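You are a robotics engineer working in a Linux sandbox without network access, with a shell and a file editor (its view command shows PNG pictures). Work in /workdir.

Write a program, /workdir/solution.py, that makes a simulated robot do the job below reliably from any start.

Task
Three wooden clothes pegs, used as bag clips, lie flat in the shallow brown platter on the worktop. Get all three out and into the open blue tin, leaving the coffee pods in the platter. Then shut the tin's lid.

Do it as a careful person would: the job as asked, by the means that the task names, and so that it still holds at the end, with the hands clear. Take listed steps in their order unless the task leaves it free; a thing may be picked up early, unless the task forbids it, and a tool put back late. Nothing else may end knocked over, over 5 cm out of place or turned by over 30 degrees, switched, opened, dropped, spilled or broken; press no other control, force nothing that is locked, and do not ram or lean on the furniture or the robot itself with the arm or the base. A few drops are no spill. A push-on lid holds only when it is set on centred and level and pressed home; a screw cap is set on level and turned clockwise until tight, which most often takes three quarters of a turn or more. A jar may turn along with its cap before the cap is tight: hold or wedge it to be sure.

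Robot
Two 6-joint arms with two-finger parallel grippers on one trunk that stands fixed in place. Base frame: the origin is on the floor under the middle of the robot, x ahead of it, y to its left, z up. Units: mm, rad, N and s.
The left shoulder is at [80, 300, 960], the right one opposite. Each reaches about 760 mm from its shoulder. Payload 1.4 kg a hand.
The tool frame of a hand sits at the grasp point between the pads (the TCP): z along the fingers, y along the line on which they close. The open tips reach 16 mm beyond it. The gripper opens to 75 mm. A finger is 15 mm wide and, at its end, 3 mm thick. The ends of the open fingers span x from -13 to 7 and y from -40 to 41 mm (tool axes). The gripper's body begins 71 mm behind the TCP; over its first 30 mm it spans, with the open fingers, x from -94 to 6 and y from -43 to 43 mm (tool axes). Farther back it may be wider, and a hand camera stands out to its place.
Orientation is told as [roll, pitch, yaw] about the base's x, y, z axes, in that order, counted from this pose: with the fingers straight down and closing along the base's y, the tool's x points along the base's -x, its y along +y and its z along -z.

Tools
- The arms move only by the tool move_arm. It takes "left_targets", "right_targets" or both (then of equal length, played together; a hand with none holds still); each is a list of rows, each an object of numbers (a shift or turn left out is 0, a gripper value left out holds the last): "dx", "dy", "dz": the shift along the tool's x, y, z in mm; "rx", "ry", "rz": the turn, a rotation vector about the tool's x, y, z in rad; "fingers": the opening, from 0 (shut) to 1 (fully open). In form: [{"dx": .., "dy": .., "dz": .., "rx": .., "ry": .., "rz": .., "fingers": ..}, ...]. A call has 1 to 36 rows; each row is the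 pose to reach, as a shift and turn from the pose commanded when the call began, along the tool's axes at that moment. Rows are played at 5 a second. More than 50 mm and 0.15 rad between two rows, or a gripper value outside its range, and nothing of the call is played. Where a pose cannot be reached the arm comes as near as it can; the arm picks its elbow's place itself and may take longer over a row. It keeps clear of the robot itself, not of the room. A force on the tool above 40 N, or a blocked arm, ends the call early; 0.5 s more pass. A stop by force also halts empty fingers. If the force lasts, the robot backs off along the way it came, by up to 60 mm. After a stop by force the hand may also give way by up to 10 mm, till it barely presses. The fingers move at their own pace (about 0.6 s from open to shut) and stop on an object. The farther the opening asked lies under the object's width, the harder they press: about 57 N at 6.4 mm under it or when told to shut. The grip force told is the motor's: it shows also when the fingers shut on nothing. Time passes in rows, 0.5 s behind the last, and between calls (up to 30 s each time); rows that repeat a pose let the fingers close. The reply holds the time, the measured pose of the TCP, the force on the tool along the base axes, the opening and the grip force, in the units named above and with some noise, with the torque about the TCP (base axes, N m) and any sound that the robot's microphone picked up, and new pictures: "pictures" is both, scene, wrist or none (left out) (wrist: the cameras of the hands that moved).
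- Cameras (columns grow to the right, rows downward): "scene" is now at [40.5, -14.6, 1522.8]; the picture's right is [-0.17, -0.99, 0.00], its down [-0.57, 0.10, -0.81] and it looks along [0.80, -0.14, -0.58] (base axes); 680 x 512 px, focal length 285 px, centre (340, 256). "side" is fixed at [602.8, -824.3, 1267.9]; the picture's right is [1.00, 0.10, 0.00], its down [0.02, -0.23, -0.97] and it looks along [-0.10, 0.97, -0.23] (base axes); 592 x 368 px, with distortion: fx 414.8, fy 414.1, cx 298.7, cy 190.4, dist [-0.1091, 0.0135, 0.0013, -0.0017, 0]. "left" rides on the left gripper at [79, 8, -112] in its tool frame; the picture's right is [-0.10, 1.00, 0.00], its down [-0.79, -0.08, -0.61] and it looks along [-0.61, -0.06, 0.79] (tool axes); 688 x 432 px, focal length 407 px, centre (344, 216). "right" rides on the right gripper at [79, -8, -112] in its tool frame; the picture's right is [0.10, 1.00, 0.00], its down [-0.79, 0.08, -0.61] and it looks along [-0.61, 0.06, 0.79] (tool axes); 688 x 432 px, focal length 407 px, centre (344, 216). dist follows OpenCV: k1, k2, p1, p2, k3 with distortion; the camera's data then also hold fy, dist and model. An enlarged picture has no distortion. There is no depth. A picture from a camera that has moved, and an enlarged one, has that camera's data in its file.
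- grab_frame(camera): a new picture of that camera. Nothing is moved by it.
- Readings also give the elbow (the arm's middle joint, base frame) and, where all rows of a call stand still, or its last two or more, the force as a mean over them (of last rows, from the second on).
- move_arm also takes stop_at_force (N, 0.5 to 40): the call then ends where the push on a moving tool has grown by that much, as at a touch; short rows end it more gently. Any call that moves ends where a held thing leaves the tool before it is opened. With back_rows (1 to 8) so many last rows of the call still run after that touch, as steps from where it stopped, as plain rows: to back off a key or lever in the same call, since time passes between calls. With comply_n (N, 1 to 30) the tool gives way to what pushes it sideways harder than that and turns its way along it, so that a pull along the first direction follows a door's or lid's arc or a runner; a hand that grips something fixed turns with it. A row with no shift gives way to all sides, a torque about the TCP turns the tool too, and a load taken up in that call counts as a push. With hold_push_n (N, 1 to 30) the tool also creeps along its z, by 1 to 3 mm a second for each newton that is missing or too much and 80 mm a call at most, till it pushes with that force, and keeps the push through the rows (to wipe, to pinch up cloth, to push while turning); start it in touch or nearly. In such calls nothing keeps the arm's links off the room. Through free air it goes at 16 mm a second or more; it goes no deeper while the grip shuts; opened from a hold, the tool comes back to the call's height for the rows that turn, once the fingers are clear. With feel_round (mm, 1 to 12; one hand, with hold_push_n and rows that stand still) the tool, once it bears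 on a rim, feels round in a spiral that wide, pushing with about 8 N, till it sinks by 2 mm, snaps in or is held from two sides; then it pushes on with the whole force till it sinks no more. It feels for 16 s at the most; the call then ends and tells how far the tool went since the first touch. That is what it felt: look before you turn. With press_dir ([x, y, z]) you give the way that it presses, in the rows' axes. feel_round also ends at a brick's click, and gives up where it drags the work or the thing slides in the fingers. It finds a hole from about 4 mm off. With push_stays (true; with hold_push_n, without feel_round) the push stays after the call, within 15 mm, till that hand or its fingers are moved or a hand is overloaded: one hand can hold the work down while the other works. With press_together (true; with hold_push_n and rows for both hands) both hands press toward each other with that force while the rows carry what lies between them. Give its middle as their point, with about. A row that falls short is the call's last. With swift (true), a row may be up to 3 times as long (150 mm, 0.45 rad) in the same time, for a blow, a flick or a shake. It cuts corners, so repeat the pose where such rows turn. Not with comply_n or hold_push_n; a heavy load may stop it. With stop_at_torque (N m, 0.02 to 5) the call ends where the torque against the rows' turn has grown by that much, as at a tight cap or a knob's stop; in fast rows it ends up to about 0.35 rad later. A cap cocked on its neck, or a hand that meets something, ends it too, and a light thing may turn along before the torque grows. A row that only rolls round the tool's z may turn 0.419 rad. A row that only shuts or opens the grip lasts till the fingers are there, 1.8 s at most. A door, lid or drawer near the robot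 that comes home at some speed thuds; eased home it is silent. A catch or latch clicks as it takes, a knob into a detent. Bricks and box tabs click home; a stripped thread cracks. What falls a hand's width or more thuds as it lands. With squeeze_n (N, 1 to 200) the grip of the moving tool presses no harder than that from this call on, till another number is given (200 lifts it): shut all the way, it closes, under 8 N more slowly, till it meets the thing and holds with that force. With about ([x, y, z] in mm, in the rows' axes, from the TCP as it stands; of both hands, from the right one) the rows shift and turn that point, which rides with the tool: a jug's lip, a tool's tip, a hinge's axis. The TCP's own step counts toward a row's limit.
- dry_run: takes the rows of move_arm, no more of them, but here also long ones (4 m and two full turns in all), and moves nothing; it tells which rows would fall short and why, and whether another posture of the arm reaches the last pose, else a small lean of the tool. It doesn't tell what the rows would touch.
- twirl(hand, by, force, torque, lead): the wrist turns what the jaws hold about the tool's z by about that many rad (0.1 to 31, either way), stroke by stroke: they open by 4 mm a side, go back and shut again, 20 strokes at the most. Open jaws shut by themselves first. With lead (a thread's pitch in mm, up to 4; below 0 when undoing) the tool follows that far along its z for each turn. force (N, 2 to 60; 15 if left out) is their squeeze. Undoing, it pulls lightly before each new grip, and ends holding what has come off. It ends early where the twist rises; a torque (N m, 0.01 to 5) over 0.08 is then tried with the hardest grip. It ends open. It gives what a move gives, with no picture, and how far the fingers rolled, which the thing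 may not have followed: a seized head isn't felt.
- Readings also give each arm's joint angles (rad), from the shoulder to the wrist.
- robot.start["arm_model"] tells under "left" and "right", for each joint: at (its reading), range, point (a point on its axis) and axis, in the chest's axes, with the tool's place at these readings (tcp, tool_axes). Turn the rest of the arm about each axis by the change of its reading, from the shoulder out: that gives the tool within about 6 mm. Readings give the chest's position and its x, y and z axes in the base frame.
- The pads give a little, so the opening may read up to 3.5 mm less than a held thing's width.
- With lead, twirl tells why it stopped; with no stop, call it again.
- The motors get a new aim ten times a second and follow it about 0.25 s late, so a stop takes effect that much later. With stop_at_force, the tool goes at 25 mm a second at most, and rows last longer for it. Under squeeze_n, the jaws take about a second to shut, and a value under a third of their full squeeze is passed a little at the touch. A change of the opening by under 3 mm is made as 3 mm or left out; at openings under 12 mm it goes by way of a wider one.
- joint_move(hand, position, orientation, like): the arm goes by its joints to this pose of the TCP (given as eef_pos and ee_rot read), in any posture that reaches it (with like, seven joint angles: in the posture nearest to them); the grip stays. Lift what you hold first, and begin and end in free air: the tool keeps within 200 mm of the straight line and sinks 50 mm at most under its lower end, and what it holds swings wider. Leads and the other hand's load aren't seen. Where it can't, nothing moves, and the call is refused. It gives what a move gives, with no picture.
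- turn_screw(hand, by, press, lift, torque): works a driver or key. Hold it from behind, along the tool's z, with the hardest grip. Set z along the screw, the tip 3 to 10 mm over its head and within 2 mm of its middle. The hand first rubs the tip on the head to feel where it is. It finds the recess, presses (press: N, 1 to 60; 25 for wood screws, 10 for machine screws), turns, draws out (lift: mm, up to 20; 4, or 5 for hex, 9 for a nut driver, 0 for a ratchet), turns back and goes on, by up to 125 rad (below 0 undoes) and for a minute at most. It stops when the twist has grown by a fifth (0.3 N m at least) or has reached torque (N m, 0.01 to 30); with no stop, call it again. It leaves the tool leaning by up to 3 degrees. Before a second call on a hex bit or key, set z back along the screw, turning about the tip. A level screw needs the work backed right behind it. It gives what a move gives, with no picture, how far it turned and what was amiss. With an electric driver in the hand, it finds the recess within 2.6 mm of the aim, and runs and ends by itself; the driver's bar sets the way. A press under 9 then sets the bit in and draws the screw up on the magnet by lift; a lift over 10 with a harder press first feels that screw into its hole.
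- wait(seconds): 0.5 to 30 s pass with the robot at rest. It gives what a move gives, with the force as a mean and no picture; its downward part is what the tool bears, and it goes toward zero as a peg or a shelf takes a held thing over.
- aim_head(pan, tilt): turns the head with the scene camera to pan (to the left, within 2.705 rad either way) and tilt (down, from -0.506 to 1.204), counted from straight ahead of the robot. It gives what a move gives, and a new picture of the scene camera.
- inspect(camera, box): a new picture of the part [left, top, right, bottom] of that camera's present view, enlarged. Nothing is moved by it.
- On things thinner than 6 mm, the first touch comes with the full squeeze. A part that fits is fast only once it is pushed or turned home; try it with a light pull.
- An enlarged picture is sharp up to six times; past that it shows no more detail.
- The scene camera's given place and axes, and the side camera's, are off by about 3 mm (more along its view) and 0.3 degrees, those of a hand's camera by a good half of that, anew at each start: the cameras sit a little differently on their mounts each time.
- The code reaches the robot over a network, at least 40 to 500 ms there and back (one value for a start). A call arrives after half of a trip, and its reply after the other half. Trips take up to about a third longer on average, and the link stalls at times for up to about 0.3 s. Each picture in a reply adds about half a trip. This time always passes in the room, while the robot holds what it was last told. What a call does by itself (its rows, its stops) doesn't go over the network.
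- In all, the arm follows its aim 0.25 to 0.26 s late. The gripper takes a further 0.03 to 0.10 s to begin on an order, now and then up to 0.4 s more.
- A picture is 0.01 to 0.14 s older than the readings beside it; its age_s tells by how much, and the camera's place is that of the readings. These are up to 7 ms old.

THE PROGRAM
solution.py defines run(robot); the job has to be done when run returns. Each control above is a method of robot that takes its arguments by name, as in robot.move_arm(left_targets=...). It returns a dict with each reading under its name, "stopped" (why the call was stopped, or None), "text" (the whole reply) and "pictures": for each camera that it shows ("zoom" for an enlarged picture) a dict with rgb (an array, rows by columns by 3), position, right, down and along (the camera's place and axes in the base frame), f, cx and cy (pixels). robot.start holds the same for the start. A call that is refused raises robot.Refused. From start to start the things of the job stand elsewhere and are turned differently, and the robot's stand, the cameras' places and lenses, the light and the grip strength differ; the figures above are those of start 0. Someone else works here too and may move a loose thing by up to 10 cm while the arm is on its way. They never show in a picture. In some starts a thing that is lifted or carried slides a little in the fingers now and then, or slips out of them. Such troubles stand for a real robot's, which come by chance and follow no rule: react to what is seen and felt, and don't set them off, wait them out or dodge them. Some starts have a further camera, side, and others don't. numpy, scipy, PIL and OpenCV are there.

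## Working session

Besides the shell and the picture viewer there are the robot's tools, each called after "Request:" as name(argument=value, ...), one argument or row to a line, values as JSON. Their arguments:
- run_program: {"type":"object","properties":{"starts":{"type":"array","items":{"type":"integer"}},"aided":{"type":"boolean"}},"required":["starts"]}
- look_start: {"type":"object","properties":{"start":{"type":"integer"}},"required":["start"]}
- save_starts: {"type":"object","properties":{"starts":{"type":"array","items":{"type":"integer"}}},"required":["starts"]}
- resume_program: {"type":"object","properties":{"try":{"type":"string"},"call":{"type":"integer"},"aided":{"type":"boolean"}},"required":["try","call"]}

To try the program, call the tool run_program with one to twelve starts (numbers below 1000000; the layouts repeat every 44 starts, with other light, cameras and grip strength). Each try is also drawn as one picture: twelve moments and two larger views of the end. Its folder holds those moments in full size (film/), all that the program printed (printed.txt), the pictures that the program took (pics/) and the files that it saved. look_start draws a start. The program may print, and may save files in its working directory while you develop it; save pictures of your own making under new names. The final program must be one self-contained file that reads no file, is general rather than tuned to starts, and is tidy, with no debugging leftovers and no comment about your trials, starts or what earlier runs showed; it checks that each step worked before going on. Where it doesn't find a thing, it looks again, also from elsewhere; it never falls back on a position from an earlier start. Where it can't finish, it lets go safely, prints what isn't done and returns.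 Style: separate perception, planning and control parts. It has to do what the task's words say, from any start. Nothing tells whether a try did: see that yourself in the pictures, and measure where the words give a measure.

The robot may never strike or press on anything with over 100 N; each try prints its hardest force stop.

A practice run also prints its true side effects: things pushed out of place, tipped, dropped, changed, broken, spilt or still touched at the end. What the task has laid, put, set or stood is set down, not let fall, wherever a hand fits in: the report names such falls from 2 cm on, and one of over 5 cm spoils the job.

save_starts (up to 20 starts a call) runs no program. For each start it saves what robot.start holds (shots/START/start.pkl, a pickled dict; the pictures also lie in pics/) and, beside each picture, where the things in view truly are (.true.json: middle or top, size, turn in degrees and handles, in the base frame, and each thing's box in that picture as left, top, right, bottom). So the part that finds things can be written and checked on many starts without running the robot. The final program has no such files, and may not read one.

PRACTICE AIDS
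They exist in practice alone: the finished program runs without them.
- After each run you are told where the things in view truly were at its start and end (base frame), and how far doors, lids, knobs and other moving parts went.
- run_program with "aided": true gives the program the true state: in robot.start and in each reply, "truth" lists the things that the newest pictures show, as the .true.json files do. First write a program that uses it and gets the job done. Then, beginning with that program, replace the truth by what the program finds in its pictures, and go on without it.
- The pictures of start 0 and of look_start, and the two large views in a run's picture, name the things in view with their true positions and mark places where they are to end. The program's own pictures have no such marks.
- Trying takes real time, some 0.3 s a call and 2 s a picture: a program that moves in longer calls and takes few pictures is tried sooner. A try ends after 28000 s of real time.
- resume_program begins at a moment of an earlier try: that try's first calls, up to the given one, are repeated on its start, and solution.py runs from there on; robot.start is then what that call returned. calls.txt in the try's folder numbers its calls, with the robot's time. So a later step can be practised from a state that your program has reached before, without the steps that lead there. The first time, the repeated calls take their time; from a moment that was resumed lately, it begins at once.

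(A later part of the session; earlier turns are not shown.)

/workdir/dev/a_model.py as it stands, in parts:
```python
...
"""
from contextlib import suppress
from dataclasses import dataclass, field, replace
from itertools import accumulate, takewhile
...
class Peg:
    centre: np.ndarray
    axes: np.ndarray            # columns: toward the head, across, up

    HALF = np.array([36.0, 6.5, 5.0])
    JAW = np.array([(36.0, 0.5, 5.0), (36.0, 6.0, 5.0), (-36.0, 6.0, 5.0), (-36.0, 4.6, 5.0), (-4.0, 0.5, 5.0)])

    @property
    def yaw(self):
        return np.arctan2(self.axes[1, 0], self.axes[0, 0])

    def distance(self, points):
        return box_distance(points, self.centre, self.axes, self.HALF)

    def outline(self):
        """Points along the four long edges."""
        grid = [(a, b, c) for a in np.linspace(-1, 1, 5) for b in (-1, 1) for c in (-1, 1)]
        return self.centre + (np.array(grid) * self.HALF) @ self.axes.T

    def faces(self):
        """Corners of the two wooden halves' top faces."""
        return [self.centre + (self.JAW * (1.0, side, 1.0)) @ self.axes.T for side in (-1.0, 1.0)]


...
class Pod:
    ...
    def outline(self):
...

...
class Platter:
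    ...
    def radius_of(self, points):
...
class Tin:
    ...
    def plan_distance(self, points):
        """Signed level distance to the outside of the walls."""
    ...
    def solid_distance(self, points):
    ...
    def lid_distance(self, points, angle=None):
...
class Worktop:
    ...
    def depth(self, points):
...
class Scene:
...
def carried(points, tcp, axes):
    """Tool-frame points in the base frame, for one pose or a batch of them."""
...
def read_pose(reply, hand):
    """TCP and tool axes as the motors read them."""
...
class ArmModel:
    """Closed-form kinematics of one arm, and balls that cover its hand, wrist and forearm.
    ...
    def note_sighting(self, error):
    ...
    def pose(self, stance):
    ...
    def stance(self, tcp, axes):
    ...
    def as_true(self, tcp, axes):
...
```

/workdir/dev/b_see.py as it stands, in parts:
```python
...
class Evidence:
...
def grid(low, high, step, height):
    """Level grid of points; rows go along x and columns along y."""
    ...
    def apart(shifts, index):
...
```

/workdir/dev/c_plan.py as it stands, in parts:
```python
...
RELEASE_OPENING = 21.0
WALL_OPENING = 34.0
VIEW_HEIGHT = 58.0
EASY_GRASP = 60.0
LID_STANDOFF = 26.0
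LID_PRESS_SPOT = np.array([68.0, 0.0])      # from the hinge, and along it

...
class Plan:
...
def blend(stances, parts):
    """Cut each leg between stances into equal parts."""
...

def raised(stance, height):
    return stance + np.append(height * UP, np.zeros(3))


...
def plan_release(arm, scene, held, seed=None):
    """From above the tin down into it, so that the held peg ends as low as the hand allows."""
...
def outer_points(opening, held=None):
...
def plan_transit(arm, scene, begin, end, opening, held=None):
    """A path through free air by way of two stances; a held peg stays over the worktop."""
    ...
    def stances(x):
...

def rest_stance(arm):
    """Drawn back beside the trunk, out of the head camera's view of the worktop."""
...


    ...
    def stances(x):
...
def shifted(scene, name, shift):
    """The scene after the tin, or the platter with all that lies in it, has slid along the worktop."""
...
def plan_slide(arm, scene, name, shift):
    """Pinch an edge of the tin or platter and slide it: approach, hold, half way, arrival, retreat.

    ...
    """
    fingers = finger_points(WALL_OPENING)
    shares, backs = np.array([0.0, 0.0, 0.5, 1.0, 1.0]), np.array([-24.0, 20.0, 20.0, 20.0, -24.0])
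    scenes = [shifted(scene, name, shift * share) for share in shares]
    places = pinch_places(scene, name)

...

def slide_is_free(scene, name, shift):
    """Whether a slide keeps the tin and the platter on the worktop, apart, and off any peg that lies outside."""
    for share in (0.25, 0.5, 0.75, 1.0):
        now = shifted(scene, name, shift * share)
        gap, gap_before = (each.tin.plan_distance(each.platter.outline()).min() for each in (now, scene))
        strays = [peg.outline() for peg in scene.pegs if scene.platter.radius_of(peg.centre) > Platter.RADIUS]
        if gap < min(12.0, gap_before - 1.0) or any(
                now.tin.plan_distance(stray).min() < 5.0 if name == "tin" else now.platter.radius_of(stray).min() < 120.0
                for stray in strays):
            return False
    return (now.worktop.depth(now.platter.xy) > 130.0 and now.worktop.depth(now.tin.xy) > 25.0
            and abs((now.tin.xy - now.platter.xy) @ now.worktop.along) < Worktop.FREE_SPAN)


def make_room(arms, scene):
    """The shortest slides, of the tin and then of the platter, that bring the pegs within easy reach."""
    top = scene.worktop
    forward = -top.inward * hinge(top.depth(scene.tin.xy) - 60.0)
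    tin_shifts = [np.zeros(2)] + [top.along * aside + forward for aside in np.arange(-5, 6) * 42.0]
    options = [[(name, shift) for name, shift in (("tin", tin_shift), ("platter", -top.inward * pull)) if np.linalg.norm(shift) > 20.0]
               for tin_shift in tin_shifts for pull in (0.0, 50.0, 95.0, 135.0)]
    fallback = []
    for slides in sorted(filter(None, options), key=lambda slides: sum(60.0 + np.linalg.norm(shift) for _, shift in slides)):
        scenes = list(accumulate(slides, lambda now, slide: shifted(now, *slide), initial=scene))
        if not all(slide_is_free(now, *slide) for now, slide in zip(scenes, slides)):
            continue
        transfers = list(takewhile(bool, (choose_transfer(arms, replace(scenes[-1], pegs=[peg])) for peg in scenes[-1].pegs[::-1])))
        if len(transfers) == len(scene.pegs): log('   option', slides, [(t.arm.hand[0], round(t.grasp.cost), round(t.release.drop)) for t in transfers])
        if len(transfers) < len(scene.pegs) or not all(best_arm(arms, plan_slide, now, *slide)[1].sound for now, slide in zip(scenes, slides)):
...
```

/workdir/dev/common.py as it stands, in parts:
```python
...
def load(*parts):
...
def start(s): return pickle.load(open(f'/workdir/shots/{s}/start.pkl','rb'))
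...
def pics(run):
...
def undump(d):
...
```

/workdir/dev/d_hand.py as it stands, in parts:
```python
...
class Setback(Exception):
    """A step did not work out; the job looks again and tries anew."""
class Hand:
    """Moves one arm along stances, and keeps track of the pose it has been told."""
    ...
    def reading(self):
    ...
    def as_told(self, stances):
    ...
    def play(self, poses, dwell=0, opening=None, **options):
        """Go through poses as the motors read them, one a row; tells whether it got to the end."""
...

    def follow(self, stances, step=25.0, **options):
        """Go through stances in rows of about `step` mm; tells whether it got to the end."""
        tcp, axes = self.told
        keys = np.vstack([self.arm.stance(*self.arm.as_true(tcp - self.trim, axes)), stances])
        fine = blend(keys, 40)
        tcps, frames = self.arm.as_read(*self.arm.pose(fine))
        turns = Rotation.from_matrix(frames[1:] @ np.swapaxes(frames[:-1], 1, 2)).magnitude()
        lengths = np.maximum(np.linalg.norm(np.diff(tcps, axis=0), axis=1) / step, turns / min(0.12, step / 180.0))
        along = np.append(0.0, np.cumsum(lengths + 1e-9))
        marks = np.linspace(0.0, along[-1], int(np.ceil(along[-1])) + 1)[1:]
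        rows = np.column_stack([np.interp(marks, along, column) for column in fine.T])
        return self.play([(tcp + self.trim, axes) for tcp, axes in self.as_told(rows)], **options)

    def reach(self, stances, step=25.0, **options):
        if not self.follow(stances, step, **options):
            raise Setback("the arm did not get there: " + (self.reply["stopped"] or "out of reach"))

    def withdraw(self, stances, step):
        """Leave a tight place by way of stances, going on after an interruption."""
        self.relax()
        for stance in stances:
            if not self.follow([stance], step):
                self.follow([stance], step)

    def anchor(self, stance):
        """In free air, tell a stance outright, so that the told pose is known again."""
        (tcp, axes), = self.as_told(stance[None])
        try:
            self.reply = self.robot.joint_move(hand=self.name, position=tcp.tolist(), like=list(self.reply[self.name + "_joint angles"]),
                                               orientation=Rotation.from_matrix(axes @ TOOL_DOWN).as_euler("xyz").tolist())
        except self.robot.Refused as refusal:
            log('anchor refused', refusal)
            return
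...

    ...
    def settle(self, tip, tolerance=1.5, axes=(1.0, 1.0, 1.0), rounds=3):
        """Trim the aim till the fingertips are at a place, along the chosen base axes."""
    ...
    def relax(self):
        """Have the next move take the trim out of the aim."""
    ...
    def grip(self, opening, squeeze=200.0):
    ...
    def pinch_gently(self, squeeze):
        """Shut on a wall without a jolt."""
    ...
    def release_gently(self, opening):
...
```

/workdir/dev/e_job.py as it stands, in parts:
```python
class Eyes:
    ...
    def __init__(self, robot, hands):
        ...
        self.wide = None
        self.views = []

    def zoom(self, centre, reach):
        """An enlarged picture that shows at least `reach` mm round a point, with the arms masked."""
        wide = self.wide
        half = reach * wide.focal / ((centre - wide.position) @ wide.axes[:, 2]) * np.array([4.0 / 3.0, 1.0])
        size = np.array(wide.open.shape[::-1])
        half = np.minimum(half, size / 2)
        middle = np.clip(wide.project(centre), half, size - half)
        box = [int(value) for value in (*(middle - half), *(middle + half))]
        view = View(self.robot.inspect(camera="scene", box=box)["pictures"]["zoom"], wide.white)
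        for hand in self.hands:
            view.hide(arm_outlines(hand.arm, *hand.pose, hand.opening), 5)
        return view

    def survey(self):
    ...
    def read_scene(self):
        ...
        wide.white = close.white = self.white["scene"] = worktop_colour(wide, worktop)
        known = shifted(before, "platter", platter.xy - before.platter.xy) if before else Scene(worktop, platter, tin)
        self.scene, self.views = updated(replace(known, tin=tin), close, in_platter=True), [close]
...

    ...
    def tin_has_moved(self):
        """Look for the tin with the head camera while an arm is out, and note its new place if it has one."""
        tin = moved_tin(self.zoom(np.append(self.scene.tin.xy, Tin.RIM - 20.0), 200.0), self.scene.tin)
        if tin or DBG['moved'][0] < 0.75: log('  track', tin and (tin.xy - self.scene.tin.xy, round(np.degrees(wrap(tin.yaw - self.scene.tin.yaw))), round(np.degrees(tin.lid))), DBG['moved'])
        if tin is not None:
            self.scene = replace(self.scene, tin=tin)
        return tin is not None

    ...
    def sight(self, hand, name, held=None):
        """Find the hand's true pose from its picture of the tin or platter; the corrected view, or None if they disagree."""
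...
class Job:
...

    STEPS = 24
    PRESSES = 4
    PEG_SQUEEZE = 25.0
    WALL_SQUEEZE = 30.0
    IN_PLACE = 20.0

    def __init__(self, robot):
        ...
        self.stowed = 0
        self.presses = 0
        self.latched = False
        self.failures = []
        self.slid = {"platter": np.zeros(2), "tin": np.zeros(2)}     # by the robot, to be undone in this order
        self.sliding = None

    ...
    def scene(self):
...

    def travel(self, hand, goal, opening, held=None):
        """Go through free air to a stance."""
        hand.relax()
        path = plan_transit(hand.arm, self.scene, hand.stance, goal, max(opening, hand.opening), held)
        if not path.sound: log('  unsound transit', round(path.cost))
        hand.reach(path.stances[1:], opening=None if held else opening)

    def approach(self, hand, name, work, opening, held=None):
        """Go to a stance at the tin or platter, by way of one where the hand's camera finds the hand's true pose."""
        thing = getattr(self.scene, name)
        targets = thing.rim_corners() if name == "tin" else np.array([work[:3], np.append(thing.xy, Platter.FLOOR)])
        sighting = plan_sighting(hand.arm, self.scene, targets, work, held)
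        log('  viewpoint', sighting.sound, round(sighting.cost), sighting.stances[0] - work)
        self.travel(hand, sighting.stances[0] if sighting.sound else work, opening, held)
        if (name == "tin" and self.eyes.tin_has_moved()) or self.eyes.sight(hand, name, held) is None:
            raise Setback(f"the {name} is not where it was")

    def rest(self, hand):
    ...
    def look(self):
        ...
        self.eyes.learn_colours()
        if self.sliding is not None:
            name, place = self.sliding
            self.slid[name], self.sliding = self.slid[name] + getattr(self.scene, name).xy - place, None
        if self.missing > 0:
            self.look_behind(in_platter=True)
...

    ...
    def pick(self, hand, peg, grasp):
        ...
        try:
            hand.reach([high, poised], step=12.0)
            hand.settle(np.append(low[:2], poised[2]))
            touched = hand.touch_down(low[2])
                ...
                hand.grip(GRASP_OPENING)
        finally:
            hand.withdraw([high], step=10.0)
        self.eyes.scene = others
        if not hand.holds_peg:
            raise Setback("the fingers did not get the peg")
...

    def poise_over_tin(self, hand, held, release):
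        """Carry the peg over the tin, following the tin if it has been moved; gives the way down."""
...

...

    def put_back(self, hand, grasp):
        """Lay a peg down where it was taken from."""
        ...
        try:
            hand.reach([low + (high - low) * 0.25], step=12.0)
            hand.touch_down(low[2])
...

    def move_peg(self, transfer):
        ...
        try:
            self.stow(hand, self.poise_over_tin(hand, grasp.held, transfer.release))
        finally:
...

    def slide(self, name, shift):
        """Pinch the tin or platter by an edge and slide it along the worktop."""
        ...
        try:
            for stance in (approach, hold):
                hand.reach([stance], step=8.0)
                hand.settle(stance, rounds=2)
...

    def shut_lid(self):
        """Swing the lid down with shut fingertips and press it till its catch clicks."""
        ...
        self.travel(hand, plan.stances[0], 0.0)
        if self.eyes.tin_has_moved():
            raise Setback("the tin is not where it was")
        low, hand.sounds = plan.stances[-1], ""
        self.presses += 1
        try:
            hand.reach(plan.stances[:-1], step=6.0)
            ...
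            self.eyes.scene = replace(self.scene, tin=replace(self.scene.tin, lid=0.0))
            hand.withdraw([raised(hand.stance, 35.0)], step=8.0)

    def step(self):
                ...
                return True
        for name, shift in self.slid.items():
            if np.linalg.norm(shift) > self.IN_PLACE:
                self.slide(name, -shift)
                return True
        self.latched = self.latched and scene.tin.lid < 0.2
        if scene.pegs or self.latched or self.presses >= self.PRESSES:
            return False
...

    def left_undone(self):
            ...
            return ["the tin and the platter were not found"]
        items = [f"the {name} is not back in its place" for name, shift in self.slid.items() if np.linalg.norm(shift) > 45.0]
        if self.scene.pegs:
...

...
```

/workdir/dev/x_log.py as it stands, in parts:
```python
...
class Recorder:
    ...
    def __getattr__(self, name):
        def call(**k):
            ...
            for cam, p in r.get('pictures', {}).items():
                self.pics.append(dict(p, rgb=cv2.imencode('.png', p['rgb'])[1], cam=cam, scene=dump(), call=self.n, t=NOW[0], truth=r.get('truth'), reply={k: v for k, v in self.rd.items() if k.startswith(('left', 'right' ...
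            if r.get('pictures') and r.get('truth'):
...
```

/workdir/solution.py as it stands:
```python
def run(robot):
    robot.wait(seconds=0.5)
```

Request:
resume_program(
  try="015_start66",
  call=42,
)

```text
start 66: the program ran to its end; ended at 124 s after 1 calls; force stops 0; side effects: soda tin was pushed out of place; picture: runs/016_start66/film.png
truly, at the start (base frame, mm): clothes peg middle [755.0, 45.0, 891.0], turned 0.0 degrees; soda tin middle [575.0, 40.0, 937.0], turned 108.0 degrees; clothes peg middle [752.0, 5.0, 891.0], turned 0.0 degrees; clothes peg middle [784.0, -48.0, 891.0], turned 8.0 degrees; soda tin lid middle [517.0, 21.0, 1040.0], turned to 105.0 degrees (shut 0.0, open 105.0); coffee maker switch middle [796.0, 410.0, 898.0], turned to -10.0 degrees (shut -10.0, open 10.0); sink left door middle [575.0, -328.0, 494.0], turned to 0.0 degrees (shut 0.0, open 105.0); baking cupboard door middle [575.0, 362.0, 494.0], turned to 0.0 degrees (shut 0.0, open 105.0)
truly, at the end (base frame, mm): clothes peg middle [755.0, 45.0, 891.0], turned 0.0 degrees; soda tin middle [623.0, 120.0, 937.0], turned 117.0 degrees; clothes peg middle [752.0, 5.0, 891.0], turned 0.0 degrees; clothes peg middle [784.0, -48.0, 891.0], turned 8.0 degrees; soda tin lid middle [569.0, 92.0, 1040.0], turned to 105.0 degrees (shut 0.0, open 105.0); platter middle [810.0, 20.0, 899.0], turned 0.0 degrees; coffee pod middle [821.0, 50.0, 897.0], turned 0.0 degrees; coffee pod middle [850.0, 0.0, 897.0], turned 0.0 degrees; cutlery drawer middle [750.0, 12.0, 728.0], slid to 0.0 (shut 0.0, open 368.0); coffee pod middle [867.0, 50.0, 897.0], turned 0.0 degrees; wooden board middle [910.0, -215.0, 887.0], turned -3.0 degrees;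 glass dish middle [950.0, -215.0, 925.0], turned 0.0 degrees; pod machine lid middle [927.0, 250.0, 1123.0], turned to -0.0 degrees (shut 0.0, open 100.0); coffee maker switch middle [796.0, 410.0, 898.0], turned to -10.0 degrees (shut -10.0, open 10.0)
truly, parts that move: soda tin lid turns from 0 (shut) to 105 (open) degrees: 105 at the start, 103.6 to 105 on the way, 105 at the end; coffee maker switch turns from -10 (shut) to 10 (open) degrees: -10 at the start, -10 to -10 on the way, -10 at the end; sink left door turns from 0 (shut) to 105 (open) degrees: 0 at the start, 0 to 0 on the way, 0 at the end; baking cupboard door turns from 0 (shut) to 105 (open) degrees: 0 at the start, 0 to 0 on the way, 0 at the end; cutlery drawer slides from 0 (shut) to 368 (open) mm: 0 at the start, 0 to 0 on the way, 0 at the end; pod machine lid turns from 0 (shut) to 100 (open) degrees: -0 at the start, -0 to -0 on the way, -0 at the end
```

```bash
cd /workdir && ls runs/016_start66/film; cat runs/016_start66/calls.txt | tail -5
```

```text
00_0s.png
01_7s.png
02_19s.png
03_30s.png
04_45s.png
05_57s.png
06_62s.png
07_74s.png
08_80s.png
09_88s.png
10_122s.png
11_124s.png
39 98.1 s inspect
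40 99.2 s inspect
41 122.1 s move_arm
42 122.7 s grab_frame
43 124.3 s wait
```

```bash
cd /workdir && cat > mk_probe.py <<'E'
import sys; sys.path.insert(0,'dev')
from common import *
import base64
P=pickle.load(open('runs/015_start66/pics.pkl','rb')); st=start(22)
st={k:v for k,v in st.items() if k!='truth'}
st['pictures']={k:{a:b for a,b in v.items() if a!='rgb'} for k,v in st['pictures'].items()}
blob=base64.b64encode(pickle.dumps((st,P[15]['scene'],P[14]['reply'],P[15]['reply']))).decode()
src=''.join(open(f'dev/{p}.py').read()+'\n' for p in ('a_model','b_see','c_plan','d_hand'))
src+='''
import pickle,base64
DBG={}
def log(*a): print(*a)
st,d,r0,r1=pickle.loads(base64.b64decode("%s"))
class R:
    def __init__(s,r): s.r=r; s.start=st; s.Refused=r.Refused
    def __getattr__(s,n): return getattr(s.r,n)
def run(robot):
    np.set_printoptions(precision=0,suppress=True)
    h=Hand(R(robot),'left')
    for e in d['err']['left']: h.arm.note_sighting(e)
    h.reply=robot.wait(seconds=0.5)
    h.told=h.as_told(rest_stance(h.arm)[None])[0]
    sc=Scene(Worktop(*d['top']),Platter(d['platter']),Tin(*d['tin']))
    e=h.arm.stance(*h.arm.as_true(*read_pose(r1,'left')))
    path=blend(plan_transit(h.arm,sc,h.stance,e,34.).stances,3)
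    for s in path[1:]:
        h.follow([s])
        r=robot.grab_frame(camera='scene')
        print(h.stance[:3],[(t['centre'],t['yaw']) for t in r['truth'] if t['name']=='soda tin'])
'''%blob
open('solution.py','w').write(src)
E
python3 mk_probe.py
```

```text
(no output)
```

Request:
resume_program(
  try="015_start66",
  call=40,
  aided=true,
)

```text
start 66: the program ran to its end; ended at 121 s after 19 calls; force stops 0; side effects: soda tin was pushed out of place; picture: runs/017_start66/film.png
truly, at the start (base frame, mm): clothes peg middle [755.0, 45.0, 891.0], turned 0.0 degrees; soda tin middle [575.0, 40.0, 937.0], turned 108.0 degrees; clothes peg middle [752.0, 5.0, 891.0], turned 0.0 degrees; clothes peg middle [784.0, -48.0, 891.0], turned 8.0 degrees; soda tin lid middle [517.0, 21.0, 1040.0], turned to 105.0 degrees (shut 0.0, open 105.0); coffee maker switch middle [796.0, 410.0, 898.0], turned to -10.0 degrees (shut -10.0, open 10.0); sink left door middle [575.0, -328.0, 494.0], turned to 0.0 degrees (shut 0.0, open 105.0); baking cupboard door middle [575.0, 362.0, 494.0], turned to 0.0 degrees (shut 0.0, open 105.0)
truly, at the end (base frame, mm): clothes peg middle [755.0, 45.0, 891.0], turned 0.0 degrees; soda tin middle [627.0, 118.0, 937.0], turned 111.0 degrees; clothes peg middle [752.0, 5.0, 891.0], turned 0.0 degrees; clothes peg middle [784.0, -48.0, 891.0], turned 8.0 degrees; soda tin lid middle [570.0, 96.0, 1040.0], turned to 105.0 degrees (shut 0.0, open 105.0); platter middle [810.0, 20.0, 899.0], turned 0.0 degrees; coffee pod middle [821.0, 50.0, 897.0], turned 0.0 degrees; coffee pod middle [850.0, 0.0, 897.0], turned 0.0 degrees; cutlery drawer middle [750.0, 12.0, 728.0], slid to 0.0 (shut 0.0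, open 368.0); coffee pod middle [867.0, 50.0, 897.0], turned 0.0 degrees; wooden board middle [910.0, -215.0, 887.0], turned -3.0 degrees; glass dish middle [950.0, -215.0, 925.0], turned 0.0 degrees; pod machine lid middle [927.0, 250.0, 1123.0], turned to -0.0 degrees (shut 0.0, open 100.0); coffee maker switch middle [796.0, 410.0, 898.0], turned to -10.0 degrees (shut -10.0, open 10.0)
truly, parts that move: soda tin lid turns from 0 (shut) to 105 (open) degrees: 105 at the start, 102.3 to 105 on the way, 105 at the end; coffee maker switch turns from -10 (shut) to 10 (open) degrees: -10 at the start, -10 to -10 on the way, -10 at the end; sink left door turns from 0 (shut) to 105 (open) degrees: 0 at the start, 0 to 0 on the way, 0 at the end; baking cupboard door turns from 0 (shut) to 105 (open) degrees: 0 at the start, 0 to 0 on the way, 0 at the end; cutlery drawer slides from 0 (shut) to 368 (open) mm: 0 at the start, 0 to 0 on the way, 0 at the end; pod machine lid turns from 0 (shut) to 100 (open) degrees: -0 at the start, -0 to -0 on the way, -0 at the end
[ 294.  369. 1020.] [([574.0, 207.0, 937.0], 107.0)]
[ 334.  323. 1013.] [([574.0, 207.0, 937.0], 107.0)]
[ 374.  278. 1005.] [([574.0, 207.0, 937.0], 107.0)]
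[411. 239. 988.] [([574.0, 207.0, 937.0], 107.0)]
[450. 193. 978.] [([574.0, 207.0, 937.0], 107.0)]
[489. 149. 967.] [([584.0, 124.0, 937.0], 87.0)]
[528. 107. 958.] [([590.0, 121.0, 937.0], 91.0)]
[570.  63. 950.] [([623.0, 115.0, 937.0], 109.0)]
[613.  20. 942.] [([627.0, 118.0, 937.0], 111.0)]
```

```bash
cd /workdir && cat > t5.py <<'E'
import sys; sys.path.insert(0,'dev')
from common import *
load('a_model','b_see','c_plan')
P=pics('015_start66'); st=start(22)
for i in (15,16,17,32,33,34,40,41,42,73,74,75):
    arm=ArmModel(st,'left')
    for e in P[i+1]['scene']['err']['left']: arm.note_sighting(e)
    r=P[i]['reply']; tcp,ax=arm.as_true(*read_pose(r,'left')); sc=undump(P[i]['scene'])
    tip=tcp+ax@TIP; hold=np.append(sc.platter.xy,Platter.RIM)+(-145,0,0)
    n=np.array([np.sin(Platter.SLOPE),0,np.cos(Platter.SLOPE)]); into=np.array([n[2],0,-n[0]])
    print(i,tip,'n %.1f into %.1f'%((tip-hold)@n,(tip-hold)@into),ax[:,2],ax[:,1],r['left_force'],r['left_grip_width'],np.round(r['left_joint angles'],2))
E
python3 t5.py
```

```text
15 [613.05  18.04 935.05] n -12.5 into -49.5 [ 0.84  0.03 -0.55] [ 0.55 -0.    0.84] [-7.8, 7.8, 0.8] 34.9 [ 0.7   0.83  0.    1.21  0.17  2.2  -1.15]
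16 [679.55  12.61 933.6 ] n 23.2 into 6.7 [ 0.86 -0.01 -0.51] [0.51 0.01 0.86] [-0.3, -5.2, 4.4] 33.8 [ 0.63  1.07  0.    0.8   0.24  2.12 -1.22]
17 [684.27  25.01 922.33] n 16.5 into 16.9 [ 0.85 -0.   -0.53] [0.53 0.01 0.85] [-5.8, 3.9, 1.4] 0.0 [ 0.6   1.08  0.    0.82  0.24  2.1  -1.22]
32 [645.08  15.31 927.46] n -3.0 into -21.5 [ 0.84  0.01 -0.55] [0.55 0.01 0.84] [-5.1, 5.7, 1.8] 32.4 [ 0.67  0.95  0.    1.    0.26  2.16 -1.14]
33 [688.77  15.85 930.54] n 23.8 into 13.1 [ 0.86 -0.01 -0.5 ] [0.5  0.02 0.86] [4.3, -5.7, 3.6] 32.4 [ 0.62  1.11  0.    0.74  0.28  2.12 -1.2 ]
34 [688.67  20.19 919.25] n 14.4 into 19.3 [ 0.85 -0.01 -0.53] [0.53 0.01 0.85] [4.0, -2.6, 2.6] 0.0 [ 0.61  1.11  0.    0.74  0.3   2.1  -1.2 ]
40 [634.86   9.15 935.41] n -11.7 into -48.9 [ 0.84 -0.05 -0.55] [-0.55 -0.   -0.84] [-9.3, 4.6, 0.8] 34.9 [0.52 0.67 0.   1.48 0.   1.99 1.87]
41 [698.96  15.83 905.94] n -0.7 into 20.8 [ 0.84 -0.03 -0.54] [-0.54 -0.01 -0.84] [-2.5, 2.2, 2.1] 34.9 [0.46 0.93 0.   1.14 0.07 1.95 1.84]
42 [698.17  15.45 904.65] n -2.2 into 20.8 [ 0.84 -0.03 -0.54] [-0.54  0.02 -0.84] [-2.2, 1.3, 1.7] 6.5 [0.46 0.93 0.   1.14 0.06 1.95 1.81]
73 [504.03  34.13 937.66] n -5.0 into -43.0 [ 0.84  0.01 -0.55] [-0.55  0.05 -0.84] [-0.4, 2.2, 0.2] 34.2 [ 0.67  0.26  0.    2.07 -0.11  2.15  1.94]
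74 [558.6   25.73 905.83] n -1.3 into 20.0 [ 0.83  0.   -0.56] [-0.56  0.   -0.83] [-4.1, 2.2, 0.4] 34.2 [ 0.6   0.48  0.    1.89 -0.17  2.09  1.94]
75 [559.45  24.8  907.12] n 0.3 into 20.0 [ 0.83 -0.   -0.55] [-0.55  0.03 -0.83] [-3.7, 1.2, 0.5] 6.5 [ 0.6   0.48  0.    1.89 -0.17  2.09  1.91]
```

```bash
cd /workdir && cat > mk_probe.py <<'E'
import sys; sys.path.insert(0,'dev')
from common import *
import base64
P=pickle.load(open('runs/015_start66/pics.pkl','rb')); st=start(22)
print(P[32]['call'],P[33]['call'])
st={k:v for k,v in st.items() if k!='truth'}
st['pictures']={k:{a:b for a,b in v.items() if a!='rgb'} for k,v in st['pictures'].items()}
blob=base64.b64encode(pickle.dumps((st,P[33]['scene']))).decode()
src=''.join(open(f'dev/{p}.py').read()+'\n' for p in ('a_model','b_see','c_plan','d_hand'))
src+='''
import pickle,base64
DBG={}
def log(*a): print(*a)
st,d=pickle.loads(base64.b64decode("%s"))
class R:
    def __init__(s,r): s.r=r; s.start=st; s.Refused=r.Refused
    def __getattr__(s,n): return getattr(s.r,n)
def run(robot):
    np.set_printoptions(precision=1,suppress=True)
    h=Hand(R(robot),'left')
    for e in d['err']['left']: h.arm.note_sighting(e)
    h.reply=robot.wait(seconds=0.5)
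    sc=Scene(Worktop(*d['top']),Platter(d['platter']),Tin(*d['tin']))
    p=plan_slide(h.arm,sc,'platter',np.array([-135.,-0.5])); print(p.choice)
    a,b=p.stances[:2]
    h.anchor(a); h.settle(a)
    for s in blend(np.array([a,b]),5):
        h.follow([s],step=8)
        robot.grab_frame(camera='left')
        print(s[:3],h.stance[:3]-s[:3],h.trim,h.force,h.reply['text'][:120].split('time')[0])
'''%blob
open('solution.py','w').write(src)
E
python3 mk_probe.py
```

```text
101 109
```

Request:
resume_program(
  try="015_start66",
  call=101,
)

```text
start 66: the program ran to its end; ended at 288 s after 17 calls; force stops 0; side effects: soda tin was pushed out of place; platter is still touched; picture: runs/018_start66/film.png
truly, at the start (base frame, mm): clothes peg middle [755.0, 45.0, 891.0], turned 0.0 degrees; soda tin middle [575.0, 40.0, 937.0], turned 108.0 degrees; clothes peg middle [752.0, 5.0, 891.0], turned 0.0 degrees; clothes peg middle [784.0, -48.0, 891.0], turned 8.0 degrees; soda tin lid middle [517.0, 21.0, 1040.0], turned to 105.0 degrees (shut 0.0, open 105.0); coffee maker switch middle [796.0, 410.0, 898.0], turned to -10.0 degrees (shut -10.0, open 10.0); sink left door middle [575.0, -328.0, 494.0], turned to 0.0 degrees (shut 0.0, open 105.0); baking cupboard door middle [575.0, 362.0, 494.0], turned to 0.0 degrees (shut 0.0, open 105.0)
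truly, at the end (base frame, mm): clothes peg middle [762.0, 46.0, 891.0], turned -1.0 degrees; soda tin middle [591.0, 218.0, 937.0], turned 114.0 degrees; clothes peg middle [758.0, 6.0, 891.0], turned -1.0 degrees; clothes peg middle [788.0, -48.0, 891.0], turned 6.0 degrees; soda tin lid middle [536.0, 193.0, 1040.0], turned to 105.0 degrees (shut 0.0, open 105.0); platter middle [816.0, 19.0, 899.0], turned -1.0 degrees; coffee pod middle [828.0, 49.0, 897.0], turned -1.0 degrees; coffee pod middle [855.0, -1.0, 897.0], turned -1.0 degrees; coffee pod middle [874.0, 48.0, 897.0], turned -1.0 degrees; cutlery drawer middle [750.0, 12.0, 728.0], slid to 0.0 (shut 0.0, open 368.0); wooden board middle [910.0, -215.0, 887.0], turned -3.0 degrees; glass dish middle [950.0, -215.0, 925.0], turned 0.0 degrees; pod machine lid middle [927.0, 250.0, 1123.0], turned to -0.0 degrees (shut 0.0, open 100.0); pod coffee machine middle [1020.0, 250.0, 997.0], turned -90.0 degrees; coffee maker switch middle [796.0, 410.0, 898.0], turned to -10.0 degrees (shut -10.0, open 10.0); kettle middle [1098.0, 53.0, 994.0], turned 100.0 degrees
truly, parts that move: soda tin lid turns from 0 (shut) to 105 (open) degrees: 105 at the start, 104.8 to 105 on the way, 105 at the end; coffee maker switch turns from -10 (shut) to 10 (open) degrees: -10 at the start, -10 to -10 on the way, -10 at the end; sink left door turns from 0 (shut) to 105 (open) degrees: 0 at the start, 0 to 0 on the way, 0 at the end; baking cupboard door turns from 0 (shut) to 105 (open) degrees: 0 at the start, 0 to 0 on the way, 0 at the end; cutlery drawer slides from 0 (shut) to 368 (open) mm: 0 at the start, 0 to 0 on the way, 0 at the end; pod machine lid turns from 0 (shut) to 100 (open) degrees: -0 at the start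, -0 to -0 on the way, -0 at the end
[12.  1.  0. -0.]
[644.7  16.8 931.3] [ 0.2 -0.8  7.8] [ 1.  -0.1 11.5] [-3.1  2.1 -2.1] 
[652.   16.8 926.4] [-1.  -2.9 19.9] [ 1.  -0.1 11.5] [-11.1   7.7  -1.3] 
[659.3  16.8 921.6] [-0.  -1.7 18.8] [ 1.  -0.1 11.5] [-11.7   8.5  -0.7] 
[666.6  16.8 916.7] [-0.5 -1.3 19.3] [ 1.  -0.1 11.5] [-8.4  6.7 -1.2] 
[674.   16.8 911.8] [-0.4 -2.1 18.6] [ 1.  -0.1 11.5] [-8.8  6.4 -1.3] 
[681.3  16.8 906.9] [-3.3 -3.9 24.3] [ 1.  -0.1 11.5] [-10.6   5.9   0.5]
```

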